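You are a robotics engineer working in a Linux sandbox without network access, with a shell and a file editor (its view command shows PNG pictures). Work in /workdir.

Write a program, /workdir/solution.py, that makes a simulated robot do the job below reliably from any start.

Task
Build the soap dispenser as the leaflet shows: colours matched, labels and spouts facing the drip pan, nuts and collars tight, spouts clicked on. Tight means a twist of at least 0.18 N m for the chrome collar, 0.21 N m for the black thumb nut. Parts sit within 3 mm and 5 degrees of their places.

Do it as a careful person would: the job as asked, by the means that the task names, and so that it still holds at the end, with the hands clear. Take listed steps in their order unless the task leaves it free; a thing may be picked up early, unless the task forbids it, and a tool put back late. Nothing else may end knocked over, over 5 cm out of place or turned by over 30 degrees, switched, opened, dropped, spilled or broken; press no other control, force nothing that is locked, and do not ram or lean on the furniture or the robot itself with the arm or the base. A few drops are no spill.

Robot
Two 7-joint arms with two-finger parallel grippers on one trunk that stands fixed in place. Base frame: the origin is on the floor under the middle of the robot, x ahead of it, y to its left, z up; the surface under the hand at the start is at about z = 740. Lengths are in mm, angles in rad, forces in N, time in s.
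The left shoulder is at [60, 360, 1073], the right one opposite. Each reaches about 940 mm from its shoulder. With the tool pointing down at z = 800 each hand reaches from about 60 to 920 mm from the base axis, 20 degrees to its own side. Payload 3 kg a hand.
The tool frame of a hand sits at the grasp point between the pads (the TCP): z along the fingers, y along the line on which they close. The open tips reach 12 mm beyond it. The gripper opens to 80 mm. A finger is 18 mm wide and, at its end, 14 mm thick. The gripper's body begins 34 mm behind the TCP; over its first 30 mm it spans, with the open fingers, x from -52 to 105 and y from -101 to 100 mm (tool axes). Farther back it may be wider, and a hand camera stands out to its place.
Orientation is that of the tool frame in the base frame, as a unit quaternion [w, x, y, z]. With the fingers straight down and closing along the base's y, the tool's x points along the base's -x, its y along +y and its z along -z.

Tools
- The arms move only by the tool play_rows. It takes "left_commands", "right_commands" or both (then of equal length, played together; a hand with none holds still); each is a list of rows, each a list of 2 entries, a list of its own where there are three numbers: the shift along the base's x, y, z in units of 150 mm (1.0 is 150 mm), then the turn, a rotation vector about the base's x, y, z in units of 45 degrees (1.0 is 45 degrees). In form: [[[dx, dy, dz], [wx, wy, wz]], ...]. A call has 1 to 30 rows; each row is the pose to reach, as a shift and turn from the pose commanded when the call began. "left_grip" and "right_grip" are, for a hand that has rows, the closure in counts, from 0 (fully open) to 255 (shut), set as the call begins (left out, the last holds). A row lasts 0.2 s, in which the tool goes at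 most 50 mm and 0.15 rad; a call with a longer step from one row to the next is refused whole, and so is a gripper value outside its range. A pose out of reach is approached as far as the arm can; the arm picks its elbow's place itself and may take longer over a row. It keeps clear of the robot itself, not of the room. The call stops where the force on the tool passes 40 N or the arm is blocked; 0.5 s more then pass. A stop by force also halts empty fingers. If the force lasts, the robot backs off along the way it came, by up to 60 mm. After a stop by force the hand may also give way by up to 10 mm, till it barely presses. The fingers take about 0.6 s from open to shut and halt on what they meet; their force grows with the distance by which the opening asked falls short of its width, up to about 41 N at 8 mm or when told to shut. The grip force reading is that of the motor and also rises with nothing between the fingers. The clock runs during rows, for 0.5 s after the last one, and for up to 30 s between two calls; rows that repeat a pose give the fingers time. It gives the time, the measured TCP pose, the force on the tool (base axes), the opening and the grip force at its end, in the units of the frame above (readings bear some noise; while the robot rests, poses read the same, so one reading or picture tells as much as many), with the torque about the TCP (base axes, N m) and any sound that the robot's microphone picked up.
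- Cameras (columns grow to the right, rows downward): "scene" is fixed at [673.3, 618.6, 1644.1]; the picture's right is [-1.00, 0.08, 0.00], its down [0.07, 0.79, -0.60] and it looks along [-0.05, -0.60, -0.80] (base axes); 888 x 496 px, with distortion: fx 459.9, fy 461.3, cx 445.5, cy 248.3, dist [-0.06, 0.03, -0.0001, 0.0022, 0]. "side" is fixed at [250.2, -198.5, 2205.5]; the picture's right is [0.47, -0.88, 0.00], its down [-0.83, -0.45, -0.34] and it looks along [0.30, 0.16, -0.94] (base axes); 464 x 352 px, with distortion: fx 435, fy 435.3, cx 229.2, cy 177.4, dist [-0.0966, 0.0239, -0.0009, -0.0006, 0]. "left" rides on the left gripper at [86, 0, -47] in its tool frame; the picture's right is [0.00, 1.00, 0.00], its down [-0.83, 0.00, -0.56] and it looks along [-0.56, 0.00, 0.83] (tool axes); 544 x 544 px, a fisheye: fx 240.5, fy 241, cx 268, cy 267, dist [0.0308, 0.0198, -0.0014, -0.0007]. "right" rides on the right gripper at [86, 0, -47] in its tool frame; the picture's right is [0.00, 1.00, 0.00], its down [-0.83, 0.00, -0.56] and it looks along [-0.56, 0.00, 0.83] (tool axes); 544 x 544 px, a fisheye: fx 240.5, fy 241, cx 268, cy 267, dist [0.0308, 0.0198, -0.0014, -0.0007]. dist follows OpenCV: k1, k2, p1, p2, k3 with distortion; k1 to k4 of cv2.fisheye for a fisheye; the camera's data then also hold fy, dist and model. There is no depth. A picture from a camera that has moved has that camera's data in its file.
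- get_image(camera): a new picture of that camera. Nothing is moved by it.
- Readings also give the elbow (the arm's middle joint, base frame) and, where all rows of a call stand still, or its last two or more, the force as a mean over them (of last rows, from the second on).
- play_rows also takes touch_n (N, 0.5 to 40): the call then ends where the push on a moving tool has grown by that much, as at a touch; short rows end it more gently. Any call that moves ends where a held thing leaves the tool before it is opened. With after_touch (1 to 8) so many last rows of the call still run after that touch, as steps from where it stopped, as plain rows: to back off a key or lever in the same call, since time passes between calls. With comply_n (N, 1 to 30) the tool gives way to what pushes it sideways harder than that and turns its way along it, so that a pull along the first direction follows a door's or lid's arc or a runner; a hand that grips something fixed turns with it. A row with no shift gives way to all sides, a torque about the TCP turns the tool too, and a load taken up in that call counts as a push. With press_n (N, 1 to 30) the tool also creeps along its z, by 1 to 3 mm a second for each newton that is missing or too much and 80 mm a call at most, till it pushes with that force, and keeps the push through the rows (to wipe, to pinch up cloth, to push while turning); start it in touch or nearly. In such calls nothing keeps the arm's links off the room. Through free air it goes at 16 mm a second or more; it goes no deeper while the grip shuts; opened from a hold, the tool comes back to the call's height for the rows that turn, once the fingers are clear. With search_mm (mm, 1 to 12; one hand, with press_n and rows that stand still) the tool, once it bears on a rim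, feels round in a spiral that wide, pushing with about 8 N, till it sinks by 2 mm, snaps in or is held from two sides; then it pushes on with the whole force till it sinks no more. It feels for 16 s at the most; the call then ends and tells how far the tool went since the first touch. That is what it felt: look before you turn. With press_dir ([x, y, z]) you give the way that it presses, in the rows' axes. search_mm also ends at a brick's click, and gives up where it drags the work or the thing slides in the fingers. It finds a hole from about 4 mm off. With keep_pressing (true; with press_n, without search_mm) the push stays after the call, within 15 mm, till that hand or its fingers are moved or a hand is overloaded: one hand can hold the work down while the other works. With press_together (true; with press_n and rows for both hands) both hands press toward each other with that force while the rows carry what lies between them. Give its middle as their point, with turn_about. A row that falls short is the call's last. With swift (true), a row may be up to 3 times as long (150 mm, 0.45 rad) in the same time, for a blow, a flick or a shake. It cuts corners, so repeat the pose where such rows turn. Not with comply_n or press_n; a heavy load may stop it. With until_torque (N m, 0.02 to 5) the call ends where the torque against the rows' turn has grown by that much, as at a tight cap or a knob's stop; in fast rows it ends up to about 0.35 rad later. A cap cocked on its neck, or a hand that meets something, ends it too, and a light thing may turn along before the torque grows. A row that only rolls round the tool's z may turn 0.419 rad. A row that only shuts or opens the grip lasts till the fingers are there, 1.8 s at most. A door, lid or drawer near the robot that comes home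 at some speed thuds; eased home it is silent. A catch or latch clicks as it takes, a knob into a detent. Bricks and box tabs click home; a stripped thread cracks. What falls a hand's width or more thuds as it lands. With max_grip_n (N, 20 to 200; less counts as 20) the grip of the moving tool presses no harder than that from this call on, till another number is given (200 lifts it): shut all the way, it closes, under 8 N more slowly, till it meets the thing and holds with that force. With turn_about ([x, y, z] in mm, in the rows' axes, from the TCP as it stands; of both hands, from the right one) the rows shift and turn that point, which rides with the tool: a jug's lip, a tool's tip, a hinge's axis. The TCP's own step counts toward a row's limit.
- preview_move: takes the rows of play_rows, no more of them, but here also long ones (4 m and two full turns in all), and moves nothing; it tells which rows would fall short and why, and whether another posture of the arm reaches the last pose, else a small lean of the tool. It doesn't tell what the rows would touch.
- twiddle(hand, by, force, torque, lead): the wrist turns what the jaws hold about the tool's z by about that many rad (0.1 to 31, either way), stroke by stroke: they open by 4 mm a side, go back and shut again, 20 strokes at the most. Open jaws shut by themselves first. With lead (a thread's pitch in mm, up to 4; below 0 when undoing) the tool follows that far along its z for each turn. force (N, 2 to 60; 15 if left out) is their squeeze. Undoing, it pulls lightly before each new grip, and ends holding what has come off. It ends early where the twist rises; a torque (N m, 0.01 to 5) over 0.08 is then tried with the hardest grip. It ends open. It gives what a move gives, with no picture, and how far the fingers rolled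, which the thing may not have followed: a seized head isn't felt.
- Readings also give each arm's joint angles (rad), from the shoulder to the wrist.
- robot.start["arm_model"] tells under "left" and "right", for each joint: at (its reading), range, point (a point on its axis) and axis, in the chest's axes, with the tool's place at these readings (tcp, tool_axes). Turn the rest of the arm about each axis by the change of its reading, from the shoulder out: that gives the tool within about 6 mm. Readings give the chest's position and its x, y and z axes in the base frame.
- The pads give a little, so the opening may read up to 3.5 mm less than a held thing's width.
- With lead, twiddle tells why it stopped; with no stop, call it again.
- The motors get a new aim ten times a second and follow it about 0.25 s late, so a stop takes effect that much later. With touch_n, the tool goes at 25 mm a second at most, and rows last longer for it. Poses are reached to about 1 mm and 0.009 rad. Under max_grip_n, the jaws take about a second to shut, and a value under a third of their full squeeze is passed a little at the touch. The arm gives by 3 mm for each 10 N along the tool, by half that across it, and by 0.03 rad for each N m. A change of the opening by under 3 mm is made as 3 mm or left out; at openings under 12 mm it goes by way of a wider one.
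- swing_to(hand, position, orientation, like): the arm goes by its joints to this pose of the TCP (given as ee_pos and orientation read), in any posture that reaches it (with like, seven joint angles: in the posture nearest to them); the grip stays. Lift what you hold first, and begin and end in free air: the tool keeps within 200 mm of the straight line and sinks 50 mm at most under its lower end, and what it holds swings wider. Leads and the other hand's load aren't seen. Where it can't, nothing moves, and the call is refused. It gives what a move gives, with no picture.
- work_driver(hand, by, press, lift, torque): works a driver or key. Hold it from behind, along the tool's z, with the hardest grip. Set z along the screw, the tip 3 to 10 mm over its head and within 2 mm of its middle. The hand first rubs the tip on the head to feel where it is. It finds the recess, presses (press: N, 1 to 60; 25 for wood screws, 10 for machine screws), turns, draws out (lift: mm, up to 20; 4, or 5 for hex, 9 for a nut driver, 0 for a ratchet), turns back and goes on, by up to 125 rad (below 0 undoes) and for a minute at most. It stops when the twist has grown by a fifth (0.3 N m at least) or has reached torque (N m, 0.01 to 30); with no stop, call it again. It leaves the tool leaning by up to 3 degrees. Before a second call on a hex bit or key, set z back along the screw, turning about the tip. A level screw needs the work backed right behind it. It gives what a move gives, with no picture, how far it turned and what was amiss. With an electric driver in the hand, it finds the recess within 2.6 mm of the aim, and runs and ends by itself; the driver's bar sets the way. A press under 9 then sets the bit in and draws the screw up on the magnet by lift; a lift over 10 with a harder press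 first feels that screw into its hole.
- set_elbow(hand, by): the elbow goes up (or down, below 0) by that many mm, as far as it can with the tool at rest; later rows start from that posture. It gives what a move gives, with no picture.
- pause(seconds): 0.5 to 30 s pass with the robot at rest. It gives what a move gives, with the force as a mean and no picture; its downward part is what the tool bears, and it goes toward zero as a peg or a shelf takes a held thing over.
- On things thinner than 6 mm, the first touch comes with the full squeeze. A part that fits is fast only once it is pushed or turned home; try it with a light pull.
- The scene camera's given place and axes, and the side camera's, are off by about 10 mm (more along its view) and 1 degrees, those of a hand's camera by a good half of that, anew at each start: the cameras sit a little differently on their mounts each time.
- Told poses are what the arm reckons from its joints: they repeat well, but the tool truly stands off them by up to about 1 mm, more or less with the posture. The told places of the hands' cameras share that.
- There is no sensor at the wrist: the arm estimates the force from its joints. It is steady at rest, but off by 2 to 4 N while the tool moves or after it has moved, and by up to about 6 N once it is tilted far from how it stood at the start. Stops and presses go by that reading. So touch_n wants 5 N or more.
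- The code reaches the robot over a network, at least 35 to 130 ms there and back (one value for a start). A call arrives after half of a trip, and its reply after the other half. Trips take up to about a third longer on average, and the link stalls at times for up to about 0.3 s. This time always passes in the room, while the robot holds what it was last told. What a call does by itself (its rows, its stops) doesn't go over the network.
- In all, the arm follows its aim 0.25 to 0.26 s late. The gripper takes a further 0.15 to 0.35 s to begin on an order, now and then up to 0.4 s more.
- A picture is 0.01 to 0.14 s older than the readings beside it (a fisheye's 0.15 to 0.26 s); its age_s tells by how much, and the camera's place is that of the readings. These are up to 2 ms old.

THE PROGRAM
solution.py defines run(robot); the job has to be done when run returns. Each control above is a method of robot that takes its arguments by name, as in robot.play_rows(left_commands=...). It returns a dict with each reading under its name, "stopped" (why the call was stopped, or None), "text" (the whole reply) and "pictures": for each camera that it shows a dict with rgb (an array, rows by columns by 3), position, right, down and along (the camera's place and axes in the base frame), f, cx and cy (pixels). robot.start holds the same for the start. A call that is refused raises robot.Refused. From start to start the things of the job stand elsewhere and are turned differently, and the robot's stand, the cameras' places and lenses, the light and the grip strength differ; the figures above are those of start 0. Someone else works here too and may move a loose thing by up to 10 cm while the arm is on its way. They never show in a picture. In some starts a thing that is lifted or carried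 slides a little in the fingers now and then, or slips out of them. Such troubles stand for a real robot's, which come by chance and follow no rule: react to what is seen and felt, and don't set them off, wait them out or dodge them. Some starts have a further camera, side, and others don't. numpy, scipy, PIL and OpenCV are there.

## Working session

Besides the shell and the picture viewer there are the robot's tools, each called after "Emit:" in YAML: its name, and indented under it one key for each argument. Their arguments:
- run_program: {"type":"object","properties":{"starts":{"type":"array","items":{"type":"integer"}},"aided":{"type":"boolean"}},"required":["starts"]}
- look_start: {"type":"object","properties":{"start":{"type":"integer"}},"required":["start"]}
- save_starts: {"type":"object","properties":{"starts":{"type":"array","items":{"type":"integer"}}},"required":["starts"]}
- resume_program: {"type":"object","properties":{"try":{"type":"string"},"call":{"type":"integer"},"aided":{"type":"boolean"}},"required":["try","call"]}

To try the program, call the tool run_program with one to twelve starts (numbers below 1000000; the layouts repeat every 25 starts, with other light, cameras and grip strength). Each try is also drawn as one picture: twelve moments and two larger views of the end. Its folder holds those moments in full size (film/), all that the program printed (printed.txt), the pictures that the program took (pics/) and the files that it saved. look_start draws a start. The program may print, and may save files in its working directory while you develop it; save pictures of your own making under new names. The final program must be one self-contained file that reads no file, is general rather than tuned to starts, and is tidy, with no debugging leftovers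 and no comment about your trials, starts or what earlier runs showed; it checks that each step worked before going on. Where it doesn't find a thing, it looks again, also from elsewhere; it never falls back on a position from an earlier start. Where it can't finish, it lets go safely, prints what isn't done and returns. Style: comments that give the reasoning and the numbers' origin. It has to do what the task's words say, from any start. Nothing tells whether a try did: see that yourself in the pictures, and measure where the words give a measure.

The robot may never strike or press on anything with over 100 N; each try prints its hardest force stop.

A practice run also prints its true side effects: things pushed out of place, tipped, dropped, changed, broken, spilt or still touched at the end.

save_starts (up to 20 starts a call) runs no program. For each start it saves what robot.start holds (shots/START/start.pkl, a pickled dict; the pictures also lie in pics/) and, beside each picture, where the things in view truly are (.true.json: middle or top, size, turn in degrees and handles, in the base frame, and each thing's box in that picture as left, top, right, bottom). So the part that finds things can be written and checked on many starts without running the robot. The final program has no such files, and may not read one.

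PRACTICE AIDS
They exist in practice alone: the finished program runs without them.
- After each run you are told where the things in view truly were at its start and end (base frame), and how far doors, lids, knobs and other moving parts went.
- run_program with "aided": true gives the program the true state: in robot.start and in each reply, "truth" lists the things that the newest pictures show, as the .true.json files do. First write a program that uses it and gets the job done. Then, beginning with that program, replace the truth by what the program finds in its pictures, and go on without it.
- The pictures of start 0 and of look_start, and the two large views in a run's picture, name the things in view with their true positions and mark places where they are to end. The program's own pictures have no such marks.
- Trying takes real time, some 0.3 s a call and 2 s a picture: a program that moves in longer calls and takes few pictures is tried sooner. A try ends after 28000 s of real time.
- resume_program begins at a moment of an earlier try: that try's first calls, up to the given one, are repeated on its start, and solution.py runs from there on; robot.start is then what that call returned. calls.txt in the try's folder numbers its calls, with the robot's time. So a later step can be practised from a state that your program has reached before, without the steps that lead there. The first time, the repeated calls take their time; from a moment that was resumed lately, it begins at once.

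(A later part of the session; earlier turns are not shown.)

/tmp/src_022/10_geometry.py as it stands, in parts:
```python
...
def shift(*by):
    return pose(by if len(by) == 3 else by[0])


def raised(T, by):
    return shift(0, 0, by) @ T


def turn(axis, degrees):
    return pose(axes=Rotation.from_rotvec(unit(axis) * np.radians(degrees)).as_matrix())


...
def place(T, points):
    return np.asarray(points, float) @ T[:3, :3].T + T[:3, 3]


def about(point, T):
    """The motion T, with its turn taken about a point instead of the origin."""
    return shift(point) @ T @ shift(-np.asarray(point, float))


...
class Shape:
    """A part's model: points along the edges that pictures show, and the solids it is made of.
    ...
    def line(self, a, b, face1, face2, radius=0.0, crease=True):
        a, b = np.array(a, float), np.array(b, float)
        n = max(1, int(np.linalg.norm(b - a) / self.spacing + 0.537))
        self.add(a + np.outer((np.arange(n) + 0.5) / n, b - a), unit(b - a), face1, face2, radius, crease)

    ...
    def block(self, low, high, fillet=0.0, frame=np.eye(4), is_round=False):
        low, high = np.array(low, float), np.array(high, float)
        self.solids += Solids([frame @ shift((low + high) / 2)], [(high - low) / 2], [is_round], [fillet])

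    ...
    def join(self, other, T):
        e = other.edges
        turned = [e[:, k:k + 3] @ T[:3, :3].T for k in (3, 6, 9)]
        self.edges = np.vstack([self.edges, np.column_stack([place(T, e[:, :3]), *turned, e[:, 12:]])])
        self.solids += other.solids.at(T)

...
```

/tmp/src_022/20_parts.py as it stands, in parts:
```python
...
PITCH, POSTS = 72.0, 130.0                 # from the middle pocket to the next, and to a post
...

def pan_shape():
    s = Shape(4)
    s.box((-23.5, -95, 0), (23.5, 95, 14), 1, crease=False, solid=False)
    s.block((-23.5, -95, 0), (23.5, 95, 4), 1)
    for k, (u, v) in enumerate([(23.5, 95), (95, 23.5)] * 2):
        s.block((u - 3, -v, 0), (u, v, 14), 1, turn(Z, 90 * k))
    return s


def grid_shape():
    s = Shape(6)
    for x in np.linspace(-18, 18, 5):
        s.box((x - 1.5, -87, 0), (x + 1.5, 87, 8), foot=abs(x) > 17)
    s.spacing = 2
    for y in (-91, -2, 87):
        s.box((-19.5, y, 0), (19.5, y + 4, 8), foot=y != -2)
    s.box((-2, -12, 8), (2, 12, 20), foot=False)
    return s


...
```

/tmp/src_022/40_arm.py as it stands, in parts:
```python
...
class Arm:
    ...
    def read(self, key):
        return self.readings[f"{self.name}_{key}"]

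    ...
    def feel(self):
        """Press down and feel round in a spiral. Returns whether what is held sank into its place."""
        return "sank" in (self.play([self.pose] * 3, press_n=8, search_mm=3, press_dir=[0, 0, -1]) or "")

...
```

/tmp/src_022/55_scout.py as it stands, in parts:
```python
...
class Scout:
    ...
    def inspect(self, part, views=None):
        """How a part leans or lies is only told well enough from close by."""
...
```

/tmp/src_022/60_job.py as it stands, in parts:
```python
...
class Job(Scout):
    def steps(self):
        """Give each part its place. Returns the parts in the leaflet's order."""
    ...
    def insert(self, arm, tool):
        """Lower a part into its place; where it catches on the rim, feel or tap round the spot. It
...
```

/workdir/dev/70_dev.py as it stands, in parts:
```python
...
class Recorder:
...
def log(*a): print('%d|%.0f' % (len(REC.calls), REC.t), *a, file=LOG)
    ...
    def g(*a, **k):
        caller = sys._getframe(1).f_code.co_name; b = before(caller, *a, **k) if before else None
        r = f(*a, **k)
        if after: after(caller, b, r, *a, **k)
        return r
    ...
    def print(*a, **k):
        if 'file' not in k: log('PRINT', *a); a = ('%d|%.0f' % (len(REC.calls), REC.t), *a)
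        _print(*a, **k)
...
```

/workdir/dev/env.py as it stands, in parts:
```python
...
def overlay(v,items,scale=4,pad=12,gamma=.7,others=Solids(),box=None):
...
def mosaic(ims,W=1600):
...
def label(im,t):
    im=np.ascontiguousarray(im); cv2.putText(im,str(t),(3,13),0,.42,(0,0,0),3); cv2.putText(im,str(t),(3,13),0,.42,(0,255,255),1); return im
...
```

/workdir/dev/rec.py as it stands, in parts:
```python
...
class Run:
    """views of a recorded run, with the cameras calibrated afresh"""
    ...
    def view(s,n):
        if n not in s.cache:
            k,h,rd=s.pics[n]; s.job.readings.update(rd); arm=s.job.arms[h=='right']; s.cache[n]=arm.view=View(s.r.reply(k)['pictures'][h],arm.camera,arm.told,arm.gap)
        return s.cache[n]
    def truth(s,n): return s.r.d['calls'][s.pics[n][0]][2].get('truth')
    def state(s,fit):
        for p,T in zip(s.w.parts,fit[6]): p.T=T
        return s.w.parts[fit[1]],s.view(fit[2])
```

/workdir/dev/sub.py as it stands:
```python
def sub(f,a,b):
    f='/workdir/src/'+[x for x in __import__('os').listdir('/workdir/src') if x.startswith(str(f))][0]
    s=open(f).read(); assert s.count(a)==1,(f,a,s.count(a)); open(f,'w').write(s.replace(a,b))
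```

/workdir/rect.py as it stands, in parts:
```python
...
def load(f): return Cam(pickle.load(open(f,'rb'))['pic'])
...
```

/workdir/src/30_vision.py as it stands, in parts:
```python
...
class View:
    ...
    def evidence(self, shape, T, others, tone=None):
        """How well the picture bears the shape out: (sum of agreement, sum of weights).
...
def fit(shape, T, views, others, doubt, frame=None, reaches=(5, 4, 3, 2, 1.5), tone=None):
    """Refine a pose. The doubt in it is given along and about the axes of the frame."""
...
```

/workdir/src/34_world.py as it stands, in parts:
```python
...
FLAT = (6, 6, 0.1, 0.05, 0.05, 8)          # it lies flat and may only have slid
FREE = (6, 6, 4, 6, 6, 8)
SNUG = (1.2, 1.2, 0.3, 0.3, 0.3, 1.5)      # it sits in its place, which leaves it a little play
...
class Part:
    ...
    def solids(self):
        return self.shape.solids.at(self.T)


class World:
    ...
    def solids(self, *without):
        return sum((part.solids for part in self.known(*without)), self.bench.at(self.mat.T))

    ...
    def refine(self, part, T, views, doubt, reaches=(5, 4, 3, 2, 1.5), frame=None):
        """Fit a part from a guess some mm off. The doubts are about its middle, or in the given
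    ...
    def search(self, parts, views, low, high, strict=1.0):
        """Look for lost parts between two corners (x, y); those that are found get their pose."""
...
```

```bash
cd /workdir && sed -n '/^def base_shape/,/^def bar_shape/p' src/20_parts.py; cat > dev/q1.py <<'EOF'
# insertion stats of a kind: heights reached and truth after
import sys,glob,re
kind=sys.argv[1]
for f in sorted(glob.glob('runs/02[0-9]_*/log.txt')):
    L=open(f).read().split('\n')
    for i,l in enumerate(L):
        if re.search(r'base check_host',l) and any(re.search(r'fit (check_hold|<genexpr>) \w?'+kind+' ',x) for x in L[i-1:i]):
            hold=L[i-1].split('tru')[-1].split()[0] if 'tru' in L[i-1] else ''; out=[]; res=''
            for x in L[i+1:i+90]:
                w=x.split()
                if 'PRINT' in x: res=x.split('PRINT')[1]; break
                if len(w)>7 and w[2]=='line' and 'changed by' in x and w[5]=='d' and float(w[6].split(',')[2])>3: out.append('%.1f'%(float(w[6].split(',')[2])-7))
                if len(w)>7 and w[2]=='feel': out.append('feel(%s %s)'%(w[6],x.split('):')[-1][:22] if '):' in x else ''))
                if re.search(r'fit (verify|<genexpr>) \w?'+kind+' ',x): res=w[4]+' tru '+x.split('tru')[-1].split()[0]; break
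            print(f[5:-8],l.split('|')[0],'hold',hold,'|',' '.join(out),'|',res)
EOF
python dev/q1.py pan | cut -c1-200
```

```text
def base_shape():
    s = Shape(5)
    s.box((-100.4, -146.2, -12), (31.1, 146.2, 0), 1, crease=False)
    for y in POCKETS.values():
        for k in range(4):
            wall = shift(0, y, 0) @ turn(Z, 90 * k)
            s.block((25, -27.6, 0), (27.6, 27.6, 20.5), frame=wall)      # its flared lip shows no sharp edge
        for x in (-40, -32):                                     # the walls of the tile's slot
            s.block((x, y - 25, 0), (x + 2, y + 25, 10))
    for y in (-POSTS, POSTS):
        s.spacing = 4
        s.cylinder(8, 0, 90, centre=(0, y), ends=(1,))
        s.spacing = 2
        s.cylinder(4, 90, 107, 0.5, centre=(0, y), ends=(1,))
    return s


def bar_shape():
021_start0 48 hold 0.0,-0.3,-1.2 | 3.8 2.8 2.2 | e0.95 tru -0.3,-1.2,-0.2
021_start11 66 hold 0.6,-2.3,-2.6 | 4.6 4.7 feel(-0.1,1.5,-3.3  it sank and bears aga) | e0.92 tru -0.1,-0.5,-0.0
021_start12 48 hold -0.2,-0.8,-1.7 | 4.8 4.8 feel(1.9,0.0,-5.0  it sank and bears aga) | e0.84 tru 1.5,-0.4,0.1
021_start14 48 hold 0.5,-0.1,-1.2 | -0.1 | e0.96 tru 0.5,-0.7,-0.2
021_start15 48 hold 0.0,-0.1,-1.0 | 6.2 6.1 feel(-0.9,3.2,-5.9  it sank and bears aga) | e0.96 tru -0.3,2.4,-0.0
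021_start18 48 hold 0.5,-0.1,-1.5 | 4.9 4.6 feel(0.4,2.9,-3.5  it sank and bears aga) | e0.95 tru 0.5,2.1,3.1
021_start21 48 hold -0.6,-0.1,-1.2 | 0.3 | e0.96 tru -0.6,-0.2,-0.2
021_start22 47 hold -0.1,-0.0,-1.7 | 1.2 | e0.95 tru 0.3,0.5,-0.2
021_start24 48 hold -0.4,-0.4,-0.6 | -0.2 | e0.96 tru -0.6,-0.6,-0.2
021_start7 48 hold 0.6,-1.1,-1.4 | -0.1 | e0.96 tru 0.3,-0.4,-0.1
021_start8 48 hold -0.6,-0.8,-1.2 | 0.0 | e0.96 tru 0.5,-0.9,-0.1
021_start9 48 hold 0.1,0.2,-0.7 | 3.6 2.9 feel(-0.2,0.7,-3.9  it sank and bears aga) | e0.96 tru -0.5,0.1,-0.2
022_start0 52 hold -0.2,2.3,-0.7 | 2.7 2.5 | e0.93 tru 0.5,1.9,1.5
022_start0 76 hold 0.0,-0.5,-1.6 | 4.9 0.1 | e0.95 tru 0.3,0.0,-0.7
022_start10 52 hold -0.4,-1.0,-2.3 | 4.6 -0.3 | e0.96 tru -0.9,-0.9,-0.6
022_start12 52 hold -0.1,2.4,-1.2 | 3.9 3.1 feel(1.2,8.9,-2.7 ) | e0.71 tru -0.5,12.5,2.4
022_start12 78 hold 0.4,11.8,-1.7 | 2.6 2.1 | e0.74 tru 0.6,12.9,2.3
022_start12 102 hold -0.7,14.4,-1.3 | 2.2 2.2 | e0.65 tru -0.2,14.4,2.3
022_start12 126 hold 0.6,13.1,-2.1 | 3.4 2.1 2.2 | e0.73 tru -0.1,14.6,2.3
022_start12 151 hold -0.7,13.3,-0.8 | 4.3 3.4 2.8 feel(-0.2,0.6,-2.1 ) | e0.71 tru -0.4,15.4,2.4
022_start12 177 hold -0.4,15.8,-2.2 | 4.4 2.6 2.4 | e0.72 tru 0.1,16.7,2.3
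022_start12 204 hold 0.2,17.2,-1.5 | 3.7 3.7 feel(1.5,3.4,-2.1  it sank and bears aga) | e0.47 tru 1.7,20.4,2.3
022_start12 316 hold -0.2,18.2,-2.0 | 2.8 2.6 feel(-0.7,-7.2,-1.1  it sank and bears aga) | e0.69 tru -0.0,11.3,2.3
022_start12 342 hold -0.7,11.2,-1.8 | 3.5 2.8 feel(-1.4,9.6,-0.6 ) 2.6 3.1 3.1 2.5 2.5 | e0.67 tru -0.4,9.1,2.1
022_start12 441 hold -0.1,5.3,-0.6 | 4.4 2.0 | e0.83 tru 0.1,5.0,2.0
022_start12 464 hold 0.2,3.2,-1.6 | 2.1 2.4 | e0.86 tru 0.5,2.8,2.0
022_start12 522 hold -0.2,-1.1,-1.8 | -1.9 | e0.94 tru 0.0,-0.8,-1.1
022_start13 52 hold 0.9,-0.5,-0.7 | 2.0 | e0.85 tru 1.9,-1.1,1.4
022_start15 51 hold 0.2,0.1,-1.1 | 6.0 6.0 feel(0.9,-1.8,-3.3  the force on the tool) 4.6 4.6 4.8 4.6 4.6 4.6 1.2 | e0.96 tru 0.8,-0.2,-0.7
022_start18 52 hold 0.7,-0.3,-1.3 | -0.6 | e0.96 tru 0.6,-0.4,-0.8
022_start21 52 hold 0.1,-0.3,-0.9 | 3.1 3.1 feel(-0.2,1.9,-3.7  it sank and bears aga) | e0.95 tru -0.3,0.2,-0.7
022_start22 49 hold 0.2,0.1,-0.1 | 4.5 -0.2 | e0.95 tru -0.4,0.7,-0.7
022_start23 52 hold -0.2,-0.5,-1.4 | 1.1 | e0.93 tru 0.4,-1.2,-0.7
022_start4 53 hold 0.3,-0.1,-1.1 | -0.4 | e0.96 tru 0.3,0.4,-0.6
022_start7 52 hold 0.6,0.9,-1.6 | -0.6 | e0.96 tru 0.2,-0.6,-0.9
022_start9 51 hold -0.6,-0.4,-0.4 | -0.8 | e0.96 tru -0.0,-0.2,-0.6
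```

```bash
cd /workdir && cat > dev/q2.py <<'EOF'
exec(open('/workdir/dev/rec.py').read())
R=Run(sys.argv[1]); w=R.w; ims=[]
for n in map(int,sys.argv[2:]):
    f=[f for f in R.fits if f[2]>=n][0]; R.state(f); v=R.view(n); p=w.pan; T=f[4]
    ims.append(label(overlay(v,[(p.shape,T)],760,others=w.solids(p),pad=25),str(n)))
    print(n,[ '%.2f'%w.evidence(p,shift(0,d,0)@T,[v]) for d in np.arange(-3,5.1,1)])
cv2.imwrite('v/a.png',mosaic(ims,1560))
EOF
python dev/q2.py 022_start12 18 19 21 22
```

```text
18 ['0.83', '0.82', '0.90', '0.91', '0.92', '0.93', '0.92', '0.77', '0.75']
19 ['0.70', '0.83', '0.75', '0.93', '0.89', '0.88', '0.72', '0.65', '0.63']
21 ['0.37', '0.36', '0.37', '0.38', '0.40', '0.44', '0.45', '0.45', '0.43']
22 ['0.70', '0.70', '0.70', '0.71', '0.73', '0.70', '0.71', '0.73', '0.77']
```

View /workdir/v/a.png

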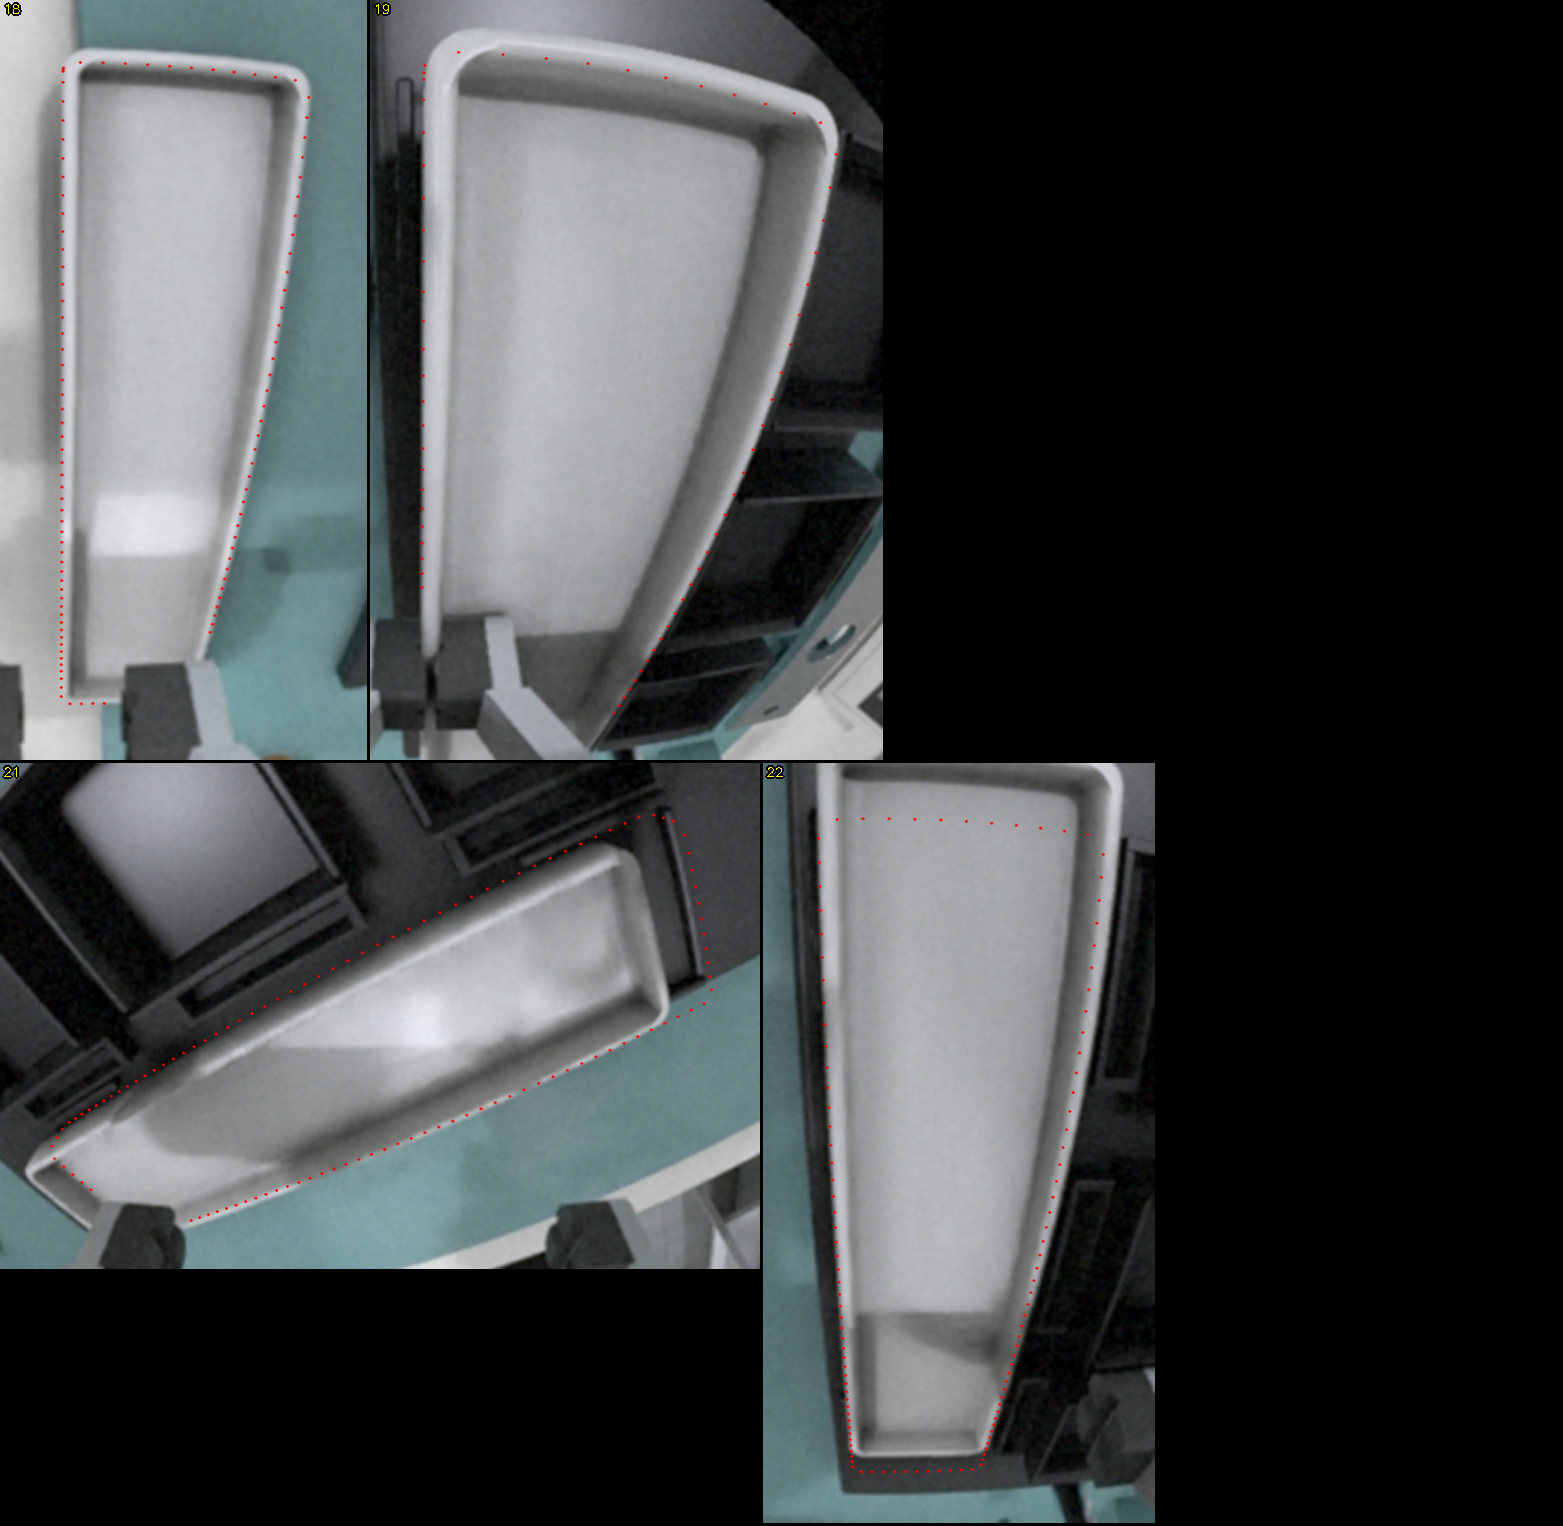

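```bash
cd /workdir && cat > dev/q3.py <<'EOF'
# collect pan / grid close-up sets with truth
import re; exec(open('/workdir/dev/rec.py').read())
cases=[]
for f in sorted(glob.glob('runs/022_*/log.txt')):
    L=open(f).read().split('\n'); R=Run(f.split('/')[1]); w=R.w; R.job.steps()
    for i,l in enumerate(L):
        if 'PERCHED' in l and 'base confirm' in L[i-4]:
            kind=l.split()[2]; n=int(L[i-1].split()[-1]); g=[g for g in R.fits if g[2]==n and g[0]=='verify'][0]; p,_=R.state(g)
            tr=[t for t in R.truth(n) if kind in t['name']][0]
            cases.append(dict(run=f[5:-8],n=n,kind=kind,seat=g[3],poses=g[6],mat=w.mat.T,views=[R.view(k) for k in (n-2,n-1,n)],tr=tr,old=l.split()[-1]))
pickle.dump(cases,open('/tmp/cases_pan.pkl','wb')); print(len(cases)); print(cases[0]['tr'])
EOF
python dev/q3.py; cat > dev/q4.py <<'EOF'
exec(open('/workdir/dev/rec.py').read())
cases=[c for c in pickle.load(open('/tmp/cases_pan.pkl','rb')) if c['kind']=='pan' and c['tr']['centre'][2]<767.5]
def shape(a=23.5,b=95,h=14,wall=2.5,f=1,fi=.5,c=6):
    s=Shape(4); s.block((-a,-b,0),(a,b,4),2)
    for k,(u,v) in enumerate([(a,b),(b,a)]*2):
        R=turn(Z,90*k); s.spacing=4 if k%2==0 else 1.5; s.block((u-wall,-v+2,0),(u,v-2,h),1,R)
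        for x,z,f1,f2,r,cr in ((u-f,h-f,X,Z,f,False),(u-wall+fi,h-fi,-X,Z,fi,True),(u-f,f,X,-Z,f,False)):
            s.line(place(R,(x,-v+c,z)),place(R,(x,v-c,z)),place(R,f1),place(R,f2),r,cr)
    return s
import inspect; best={k:v.default for k,v in inspect.signature(shape).parameters.items()}
w=World()
def score(**k):
    s=shape(**k); out=[]
    for c in cases:
        w.mat.T=c['mat']
        for p,T in zip(w.parts,c['poses']): p.T=T
        o=w.solids(w.pan); T=fit(s,c['seat'],c['views'],o,FLAT,reaches=(4,3,2,1.5)); a,b=np.sum([v.evidence(s,T,o) for v in c['views']],0); out.append(a/b)
    return np.round(out,2),round(np.mean(out),3)
print(score(**best))
for k in best:
    res={round(best[k]+d,1):score(**dict(best,**{k:best[k]+d})) for d in (-1,-.5,0,.5,1) if best[k]+d>=0}; best[k]=max(res,key=lambda v:res[v][1]); print(k,{float(v):float(r[1]) for v,r in res.items()})
print(best,score(**best))
s=shape(**best); ims=[]
for c in cases[:2]:
    for p,T in zip(w.parts,c['poses']): p.T=T
    w.mat.T=c['mat']; o=w.solids(w.pan); T=fit(s,c['seat'],c['views'],o,FLAT); ims+=[overlay(v,[(s,T)],510,others=o,pad=15) for v in c['views']]
cv2.imwrite('v/a.png',mosaic(ims,1560))
EOF
python dev/q4.py
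```

```text
43
{'name': 'white drip pan', 'centre': [714.0, -58.0, 769.0], 'size': [190.0, 47.0, 14.0], 'yaw': -90.0, 'tilt': 2, 'foot_top_z': [760.0, 779.0]}
(array([0.86, 0.86, 0.83, 0.82, 0.88, 0.83, 0.91, 0.92, 0.89, 0.87, 0.91]), np.float64(0.872))
a {22.5: 0.797, 23.0: 0.86, 23.5: 0.872, 24.0: 0.838, 24.5: 0.813}
b {94.0: 0.843, 94.5: 0.859, 95.0: 0.872, 95.5: 0.865, 96.0: 0.857}
h {13.0: 0.863, 13.5: 0.871, 14.0: 0.872, 14.5: 0.876, 15.0: 0.863}
wall {1.5: 0.868, 2.0: 0.858, 2.5: 0.876, 3.0: 0.854, 3.5: 0.797}
f {0.0: 0.859, 0.5: 0.869, 1.0: 0.876, 1.5: 0.874, 2.0: 0.869}
fi {0.0: 0.876, 0.5: 0.876, 1.0: 0.875, 1.5: 0.871}
c {5.0: 0.871, 5.5: 0.876, 6.0: 0.876, 6.5: 0.868, 7.0: 0.873}
{'a': 23.5, 'b': 95, 'h': 14.5, 'wall': 2.5, 'f': 1, 'fi': 0.0, 'c': 5.5} (array([0.86, 0.86, 0.83, 0.83, 0.88, 0.89, 0.91, 0.92, 0.89, 0.87, 0.91]), np.float64(0.876))
```

View /workdir/v/a.png

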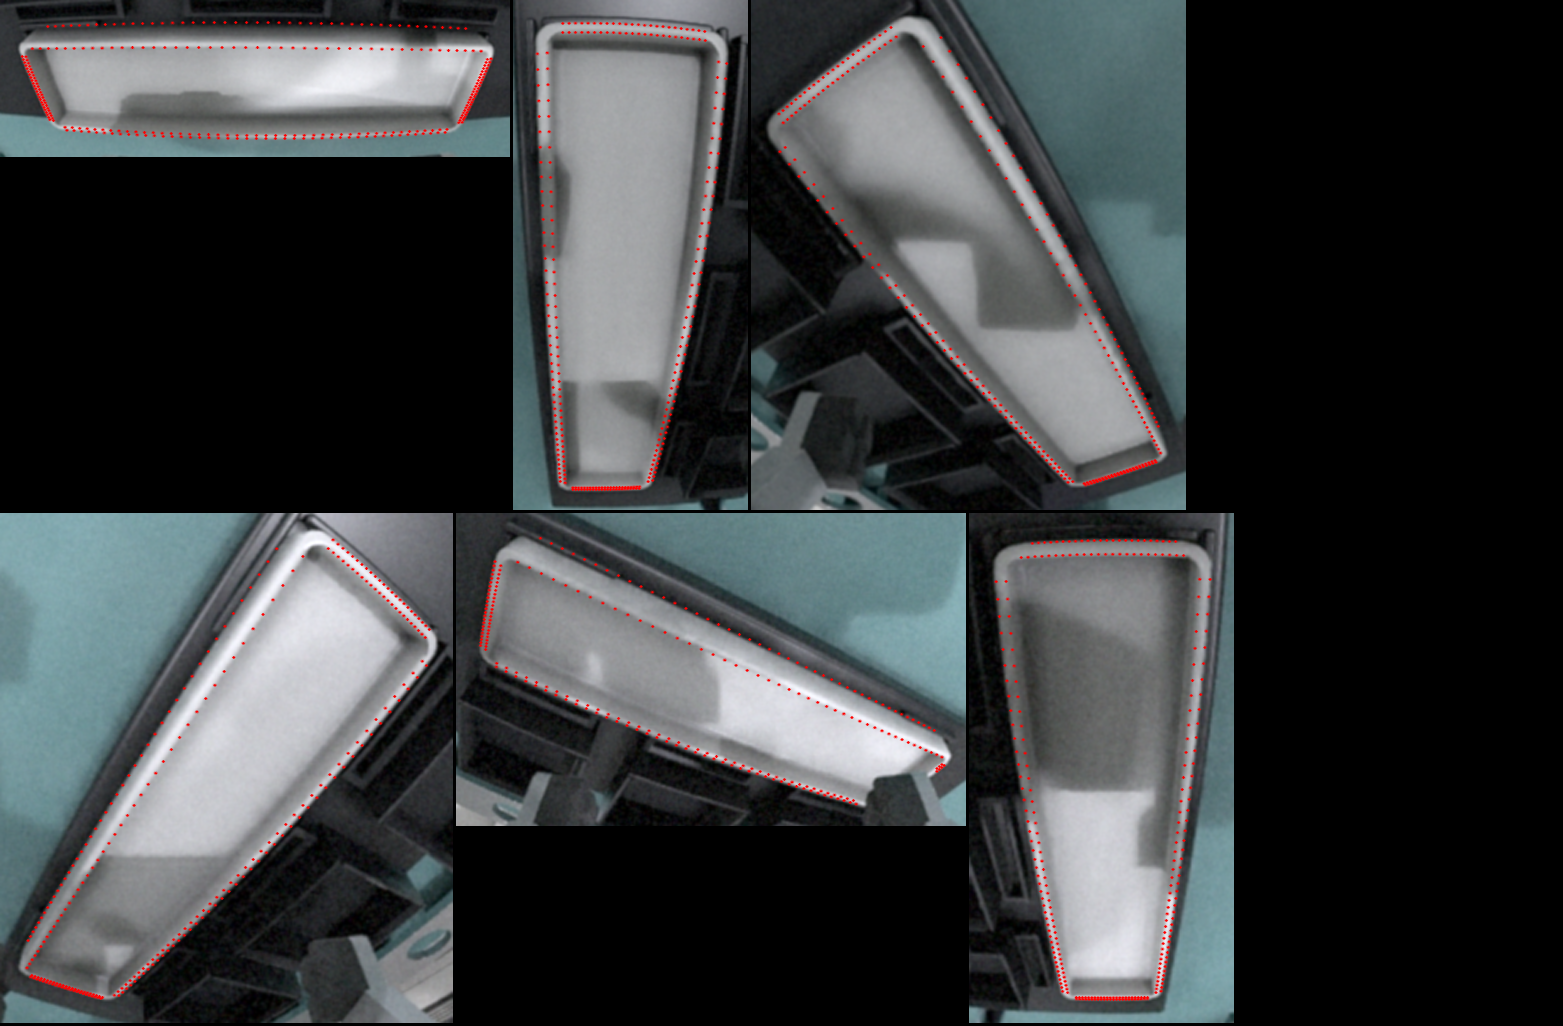

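```bash
cd /workdir && cat > /tmp/e5.py <<'EOF'
import sys; sys.path.insert(0,'dev')
from sub import sub
s=open('src/20_parts.py').read(); a=s.index('def pan_shape'); b=s.index('def grid_shape')
s=s[:a]+'''def pan_shape():
    """Its short ends have their points closer together: they alone tell where it is along its length."""
    s = Shape()
    s.block((-23.5, -95, 0), (23.5, 95, 4), 1)
    for k, (u, v) in enumerate([(23.5, 95), (95, 23.5)] * 2):
        R, s.spacing = turn(Z, 90 * k), 2 if k % 2 else 4
        s.block((u - 2.5, -v, 0), (u, v, 14), 1, R)
        for x, z, side, up, radius in ((u - 1, 13.2, X, Z, 1), (u - 1, 1, X, -Z, 1), (u - 2.5, 14.2, -X, Z, 0)):
            s.line(place(R, (x, 5.5 - v, z)), place(R, (x, v - 5.5, z)), place(R, side), up, radius, crease=not radius)
    return s


'''+s[b:]
open('src/20_parts.py','w').write(s)
sub(20, '''    for y in (-POSTS, POSTS):
        s.spacing = 4
''','''    for k, (u, v) in enumerate([(24.5, 96), (96, 24.5)] * 2):                    # the rim round the pan
        s.block((u, -v, 0), (u + 2, v, 5), frame=shift(-70, 0, 0) @ turn(Z, 90 * k))
    for y in (-POSTS, POSTS):
        s.spacing = 4
''')
EOF
python /tmp/e5.py; cat > dev/q5.py <<'EOF'
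exec(open('/workdir/dev/rec.py').read())
cases=[c for c in pickle.load(open('/tmp/cases_pan.pkl','rb')) if c['kind']==sys.argv[1]]
w=World()
for c in cases:
    w.mat.T=c['mat']
    for p,T in zip(w.parts,c['poses']): p.T=T
    p=getattr(w,c['kind']); S=c['seat']; vs=c['views']; t0=time.time()
    e0,T0=w.refine(p,S,vs,SNUG)
    G=[S]+[raised(about(place(S,p.kind.middle),turn(ax,sg*dg)),2.3)@shift(0,0,0)@S for ax,dg in ((X,1.4),(Y,5.5)) for sg in (1,-1)]
    G=[shift(0,dy,0)@g for g in G for dy in (0,-3,3)]
    e,T=max((w.refine(p,g,vs,FREE) for g in G),key=lambda r:r[0])
    up=(place(T,p.kind.skin)-place(S,p.kind.skin))[:,2]; tr=np.array(c['tr']['centre'])
    print(c['run'],c['n'],c['old'],'true',(tr-place(S,p.kind.middle)).round(1),'t',c['tr']['tilt'],'| e0 %.2f'%e0,'e %.2f'%e,'err',(tr-place(T,p.kind.middle)).round(1),'up %.1f %.1f %.1f'%(up.min(),up.mean(),up.max()),'%.1fs'%(time.time()-t0))
EOF
(python dev/q5.py pan > /tmp/o1 & python dev/q5.py grid > /tmp/o2; wait); cat /tmp/o1 /tmp/o2
```

```text
022_start0 23 True true [1.  1.8 1.4] t 2 | e0 0.78 e 0.87 err [ 0.6 -0.  -1.8] up 0.2 3.2 6.3 0.9s
022_start0 29 False true [ 1.  -0.2 -0.6] t 0 | e0 0.89 e 0.89 err [-0.1 -0.6 -0.7] up -0.2 0.1 0.4 0.8s
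022_start10 23 False true [-0.7 -0.3 -0.6] t 0 | e0 0.87 e 0.87 err [-0.9  0.1 -0.1] up -1.5 -0.5 0.6 0.8s
022_start12 23 True true [-0.3 13.4  2.3] t 2 | e0 0.60 e 0.64 err [-0.8 12.3  1.2] up 0.7 1.1 1.5 0.8s
022_start12 29 True true [ 0.7 12.4  2.3] t 2 | e0 0.58 e 0.62 err [ 0.1 10.5 -0. ] up -0.2 2.3 4.9 0.8s
022_start12 35 True true [-0.3 14.4  2.3] t 2 | e0 0.61 e 0.63 err [-0.9 13.4  1. ] up 0.9 1.3 1.8 0.8s
022_start12 41 True true [-0.3 14.4  2.3] t 2 | e0 0.60 e 0.64 err [-0.9 13.5  0.6] up -0.1 1.7 3.4 0.8s
022_start12 47 True true [ 0.9 15.   2.3] t 2 | e0 0.60 e 0.62 err [-0.3 11.5  0.1] up -0.5 2.2 4.9 0.8s
022_start12 53 True true [-0.1 16.   2.3] t 2 | e0 0.61 e 0.61 err [-0.5 12.   1.1] up 0.7 1.2 1.7 0.8s
022_start12 59 False true [ 1.9 20.   2.3] t 2 | e0 0.43 e 0.61 err [-0.1 17.4  0.1] up 0.4 2.2 3.9 0.8s
022_start12 77 True true [-0.4 10.4  2.2] t 2 | e0 0.54 e 0.65 err [-0.7  7.1 -0. ] up -0.2 2.2 4.7 0.9s
022_start12 83 False true [ 0.3 10.   2.1] t 2 | e0 0.59 e 0.69 err [-0.8  6.4 -0. ] up -0.3 2.2 4.6 0.9s
022_start12 96 True true [0.1 4.7 2. ] t 2 | e0 0.65 e 0.78 err [-0.2  1.7 -0.2] up -0.0 2.3 4.6 0.9s
022_start12 102 True true [1.1 3.7 2. ] t 2 | e0 0.69 e 0.85 err [-0.2 -0.3  0.1] up -0.3 2.0 4.3 0.9s
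022_start12 116 False true [ 0.2 -0.3 -1. ] t 0 | e0 0.87 e 0.87 err [-0.7 -0.6 -0.8] up -0.7 -0.2 0.4 0.9s
022_start13 23 False true [ 2.  -1.5  1.4] t 2 | e0 0.73 e 0.83 err [ 0.6  2.2 -1. ] up 1.0 2.4 3.7 0.8s
022_start15 23 False true [ 0.4  0.5 -0.6] t 0 | e0 0.84 e 0.84 err [ 0.1 -0.3 -0.8] up -0.4 0.2 0.8 0.8s
022_start18 23 False true [ 0.2  0.1 -0.5] t 0 | e0 0.89 e 0.90 err [ 0.1 -0.3 -0.4] up -1.4 -0.1 1.1 0.8s
022_start21 23 False true [-0.7  1.3 -0.6] t 0 | e0 0.86 e 0.89 err [-0.3 -0.2 -0.6] up -1.1 0.0 1.2 0.9s
022_start22 23 False true [ 0.1  1.3 -0.6] t 0 | e0 0.91 e 0.91 err [-0.1  0.3 -0.3] up -0.8 -0.3 0.2 0.8s
022_start23 23 False true [-0.  -0.7 -0.6] t 0 | e0 0.92 e 0.93 err [-0.1 -0.4 -1.1] up -0.6 0.4 1.5 0.8s
022_start4 23 False true [ 0.7  0.6 -0.6] t 0 | e0 0.90 e 0.90 err [-0.1  0.5 -0.7] up -0.0 0.1 0.3 0.8s
022_start7 23 False true [-0.1  0.4 -0.6] t 0 | e0 0.90 e 0.90 err [-0.4 -0.4 -0.5] up -0.6 -0.1 0.4 0.9s
022_start9 23 False true [ 0.5 -0.2 -0.6] t 0 | e0 0.91 e 0.92 err [-0.3 -0.1 -0.9] up -1.5 0.3 2.1 0.8s
022_start0 35 False true [ 0.9  0.  -0.1] t 0 | e0 0.64 e 0.64 err [ 0.6 -0.3 -0.7] up 0.3 0.6 0.9 1.8s
022_start10 34 False true [ 0.3  0.9 -0. ] t 0 | e0 0.67 e 0.67 err [-0.3 -1.  -0.4] up 0.1 0.4 0.7 1.7s
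022_start12 122 False true [-0.7  0.5 -0.3] t 0 | e0 0.67 e 0.67 err [-0.  -0.3 -0.2] up -0.3 -0.1 0.1 1.7s
022_start13 34 True true [0.7 0.2 2.2] t 2 | e0 0.55 e 0.72 err [ 0.6 -0.  -0.8] up 0.4 3.0 5.6 1.8s
022_start13 40 True true [ 0.6 -0.1  2.2] t 2 | e0 0.55 e 0.71 err [-0.2  0.1 -0.8] up 0.3 3.0 5.6 1.8s
022_start13 46 True true [-0.2  0.3  3.2] t 2 | e0 0.50 e 0.70 err [ 0.3  0.5 -0.1] up 0.9 3.2 5.5 1.7s
022_start13 52 True true [-1.3  0.3  2.2] t 2 | e0 0.47 e 0.72 err [-0.2  0.7 -0.8] up 0.8 3.0 5.1 1.8s
022_start13 58 True true [0.  0.4 2.2] t 2 | e0 0.52 e 0.69 err [ 0.4  0.7 -0.9] up 0.9 3.1 5.2 1.8s
022_start13 64 True true [ 0.1 -1.1  3.2] t 2 | e0 0.56 e 0.71 err [-0.1  0.1 -0. ] up 0.9 3.2 5.5 1.7s
022_start13 70 True true [-0.9 -1.1  3.2] t 2 | e0 0.52 e 0.70 err [-0.1  0.3  0.3] up 0.2 2.8 5.5 1.8s
022_start13 76 True true [ 1.1 -0.3  2.2] t 2 | e0 0.56 e 0.71 err [ 0.5 -0.3 -0.6] up 0.1 2.8 5.5 1.7s
022_start15 33 False true [ 1.7  0.7 -0.4] t 0 | e0 0.63 e 0.63 err [ 0.9 -0.4 -0.2] up -0.6 -0.3 0.0 1.6s
022_start18 29 False true [ 0.9  0.2 -0.3] t 0 | e0 0.67 e 0.67 err [ 0.5 -0.  -0.3] up -0.2 0.0 0.2 1.4s
022_start21 29 False true [-0.5  0.1  0.4] t 0 | e0 0.63 e 0.62 err [-0.4 -0.5 -0.1] up 0.4 0.5 0.6 1.4s
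022_start22 29 False true [-0.3 -0.3  0.1] t 0 | e0 0.69 e 0.68 err [-0.6 -0.2 -0.3] up 0.2 0.4 0.7 1.4s
022_start23 29 False true [-1.  -0.3 -0. ] t 0 | e0 0.74 e 0.74 err [-0.8  0.1 -0.3] up 0.1 0.3 0.5 1.4s
022_start4 29 False true [ 0.1  0.8 -0.2] t 0 | e0 0.67 e 0.67 err [-0.4  0.1 -0.1] up -0.5 -0.1 0.3 1.3s
022_start7 29 False true [-0.5  0.9 -0.2] t 0 | e0 0.69 e 0.69 err [-0.3 -0.8 -0.2] up -0.1 0.0 0.1 1.4s
022_start9 29 False true [-0.3 -0.4  0.1] t 0 | e0 0.68 e 0.69 err [-0.3 -0.2 -0.3] up -0.1 0.4 1.0 1.4s
```

```bash
cd /workdir && for k in grid tile flask bar nut; do echo $k: $(python dev/q1.py $k | grep -c 022) ; python dev/q1.py $k | grep 022 | awk -F'|' '{n=split($2,a," "); if (n>2 || $3 !~ /tru/ || a[n]>1.5) print}' | cut -c5-230; done
```

```text
grid: 21
start10 86 hold 0.2,-0.5,-0.2 | 5.2 5.2 5.1 5.1 5.2 5.2 5.2 5.2 5.2 5.0 0.1 | e0.67 tru -0.4,1.3,-0.3
start12 251 hold 0.4,0.0,-1.3 | 7.4 7.4 8.2 7.5 7.5 7.3 7.8 7.4 7.3 7.3 7.3 7.3 7.3 7.3 7.1 7.1 7.4 7.2 7.2 7.2 7.3 7.3 7.3 7.3 7.4 7.4 1.6 |  grid: it does not go in
start12 373 hold 0.3,-0.1,-0.7 | 8.7 7.9 7.6 8.1 7.3 7.3 7.4 7.4 7.4 7.4 7.3 7.3 7.3 7.3 7.4 7.4 7.4 7.4 7.4 7.4 7.5 7.4 7.3 7.3 7.3 7.4 7.5 7.4 1.0 |  grid: it does not go in
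start12 547 hold -0.2,-0.0,-1.9 | 9.2 9.1 -0.4 | e0.74 tru 0.0,-0.2,-0.2
start13 85 hold 0.1,-0.4,-1.3 | 10.0 2.5 2.5 | e0.74 tru 0.3,0.4,2.1
start13 111 hold 0.3,-0.3,-0.5 | 12.2 2.8 2.7 | e0.61 tru 0.5,0.2,2.1
start13 136 hold 1.0,0.4,-1.1 | 2.7 2.7 | e0.71 tru 0.1,0.8,3.0
start13 158 hold 0.6,-0.8,-0.5 | 3.1 3.1 3.0 3.0 | e0.49 tru -0.7,0.7,2.1
start13 184 hold 0.7,-0.4,-1.0 | 7.6 7.6 7.7 7.4 2.7 2.7 | e0.68 tru 0.3,-0.4,2.1
start13 211 hold 0.0,-0.4,-0.7 | 3.1 3.1 3.0 3.0 3.0 3.0 2.8 2.8 | e0.71 tru -0.2,0.3,3.2
start13 241 hold 0.1,0.5,-0.8 | 8.2 8.2 8.2 8.1 2.9 2.9 | e0.72 tru -0.4,0.3,3.1
start13 269 hold 0.7,0.4,-0.7 | 10.5 2.5 2.5 | e0.65 tru 1.2,-0.0,2.0
tile: 33
start10 176 hold -1.9,-0.5,-0.4 | 8.0 8.0 feel(3.1,0.4,-8.8  it sank and bears aga) | e0.70 tru -2.0,-0.7,-0.0
start12 577 hold 0.2,-0.5,-0.9 | 8.3 8.2 feel(0.8,0.2,-8.8  it sank and bears aga) | e0.77 tru -0.6,-0.5,-0.5
start12 604 hold -0.7,-0.1,-0.8 | 7.0 6.9 feel(-1.3,1.9,-9.1  it sank and bears aga) | e0.67 tru -0.1,-0.6,-0.3
start12 633 hold -0.2,-1.3,-1.1 | 7.4 7.1 feel(0.6,1.0,-8.9  it sank and bears aga) | e0.76 tru -0.3,-1.0,-0.4
start15 124 hold -0.3,0.0,-1.0 | 6.7 6.7 feel(0.6,1.8,-8.6  it sank and bears aga) | e0.84 tru 0.2,-0.3,-0.2
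start15 151 hold 1.1,0.2,-1.4 | 8.8 6.3 2.4 1.0 | e0.83 tru 0.2,0.4,-0.3
start21 101 hold 2.6,-0.2,0.0 | 7.6 7.7 feel(-0.4,1.2,-8.8  it sank and bears aga) | e0.69 tru -0.9,-0.2,-0.1
start22 114 hold -0.1,0.5,0.4 | 8.0 8.1 feel(1.6,0.1,-7.9  it sank and bears aga) | e0.73 tru -0.7,0.6,-0.1
start22 156 hold 2.3,0.3,-1.7 | 3.2 3.2 | e0.70 tru -0.9,0.4,-0.1
start23 98 hold -0.4,-0.3,-0.2 | 7.7 7.8 feel(0.2,1.8,-8.8  it sank and bears aga) | e0.56 tru -0.8,-0.2,-0.1
start23 127 hold -0.1,-0.1,-0.4 | 7.8 7.7 feel(-0.6,0.8,-9.0  it sank and bears aga) | e0.64 tru -1.2,0.7,-0.1
start4 100 hold 0.0,0.8,-0.4 | 8.6 8.8 feel(-1.0,-1.2,-10.3  it sank and bears aga) | e0.61 tru -0.9,0.7,-0.1
start4 141 hold -1.7,-0.6,0.1 | 7.4 7.4 feel(1.5,0.9,-8.3  it sank and bears aga) | e0.78 tru -0.7,0.6,-0.1
start7 99 hold -0.5,-0.3,-0.3 | 7.4 6.9 feel(-4.7,0.0,-9.4  it sank and bears aga) | e0.72 tru -0.3,0.2,-0.1
flask: 37
start0 203 hold -0.2,-1.0,-1.1 | 14.1 14.1 13.9 13.7 14.0 13.9 13.9 13.9 13.9 13.9 13.7 13.8 13.6 13.8 13.1 0.9 | e0.68 tru 0.2,0.1,-0.6
start10 236 hold 2.0,1.5,-14.4 | 14.7 14.7 14.6 14.7 14.8 14.7 15.1 15.0 14.8 14.8 14.6 14.6 14.5 14.5 14.9 14.8 14.9 15.0 14.8 15.1 14.9 14.8 14.7 14.9 15.3 15.0 14.5 14.2 |  orange flask: it does not go in
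start10 318 hold -1.4,-1.0,-13.1 | 13.0 13.0 13.0 13.1 13.3 13.4 13.0 13.1 13.1 13.1 13.0 13.0 13.0 13.1 13.6 13.5 13.0 13.2 13.2 13.2 13.4 13.4 13.2 13.1 13.5 13.5 13.3 13.1 |  purple flask: it does not go in
start10 386 hold 0.2,-0.5,-1.2 | 14.5 13.9 1.6 | e0.69 tru -1.2,-1.0,-0.2
start12 690 hold 0.7,-0.7,-1.0 | 17.2 17.2 17.1 17.1 17.5 17.4 17.1 17.2 16.8 16.7 17.0 16.9 20.0 20.7 20.7 20.6 19.9 16.7 16.5 19.4 20.6 20.4 20.1 20.1 0.2 |  orange flask: it does not go in
start18 158 hold 0.0,0.5,-0.4 | 13.8 13.7 13.3 13.4 13.4 13.0 13.2 13.0 12.2 0.1 | e0.66 tru 0.8,0.4,-0.5
start21 171 hold -0.5,-0.4,-4.8 | 5.2 5.0 5.0 4.9 | e0.58 tru 0.6,0.1,-0.5
start22 183 hold -0.1,0.8,-1.4 | 1.7 | e0.73 tru 0.1,0.2,-0.5
start22 199 hold 0.1,-1.0,-11.0 | 13.1 13.1 13.0 13.1 13.0 13.0 12.9 12.8 12.9 12.7 12.9 12.8 13.0 13.0 13.4 13.3 13.0 13.0 12.9 12.9 12.7 12.7 13.1 13.0 13.1 12.9 12.4 12.2 |  orange flask: it does not go in
start23 224 hold -0.8,-0.3,-1.6 | 2.1 2.0 | e0.76 tru -0.6,-0.5,-0.6
bar: 14
start10 406 hold -0.0,-0.1,-1.3 | 1.6 | e0.61 tru -0.8,-0.2,-0.0
start4 294 hold -0.4,-70.6,-1.4 | 20.7 20.7 20.7 20.7 20.8 20.8 20.7 20.7 20.9 20.9 20.7 20.7 20.8 20.8 20.9 20.8 21.4 21.3 21.3 21.3 21.5 21.4 20.7 20.6 20.9 20.6 1.3 |  bar: it does not go in
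start4 359 hold -0.4,-71.6,-1.7 | 21.0 21.0 21.0 21.0 20.9 20.9 20.8 20.8 20.7 20.7 20.9 21.0 20.9 20.9 21.0 21.0 20.9 20.9 21.0 20.9 20.8 20.8 21.8 21.8 21.0 21.0 1.1 |  bar: it does not go in
start4 423 hold 0.4,-71.4,-10.9 | 20.2 20.2 20.0 20.1 20.2 20.3 20.2 20.2 20.3 20.3 20.3 20.3 20.5 20.5 20.2 20.3 20.5 20.1 20.2 20.2 20.1 20.1 20.2 20.2 20.2 20.2 0.4 |  bar: it does not go in
nut: 22
start15 409 hold  | 1.9 feel(0.5,2.4,-5.7  it sank and bears aga) | e0.78 tru 417|828
start21 359 hold  | 1.9 feel(-0.9,-0.0,-5.5  it sank and bears aga) | e0.69 tru 367|712
start22 408 hold  | 2.1 2.1 feel(-1.8,-0.4,-0.1  it sank and bears aga) | e0.79 tru 417|777
start23 389 hold  | 1.9 feel(-0.3,0.5,-5.3  it sank and bears aga) | e0.71 tru 397|767
start9 328 hold  | 3.1 3.0 feel(0.0,2.2,-6.6  it sank and bears aga) | e0.66 tru 337|655
```

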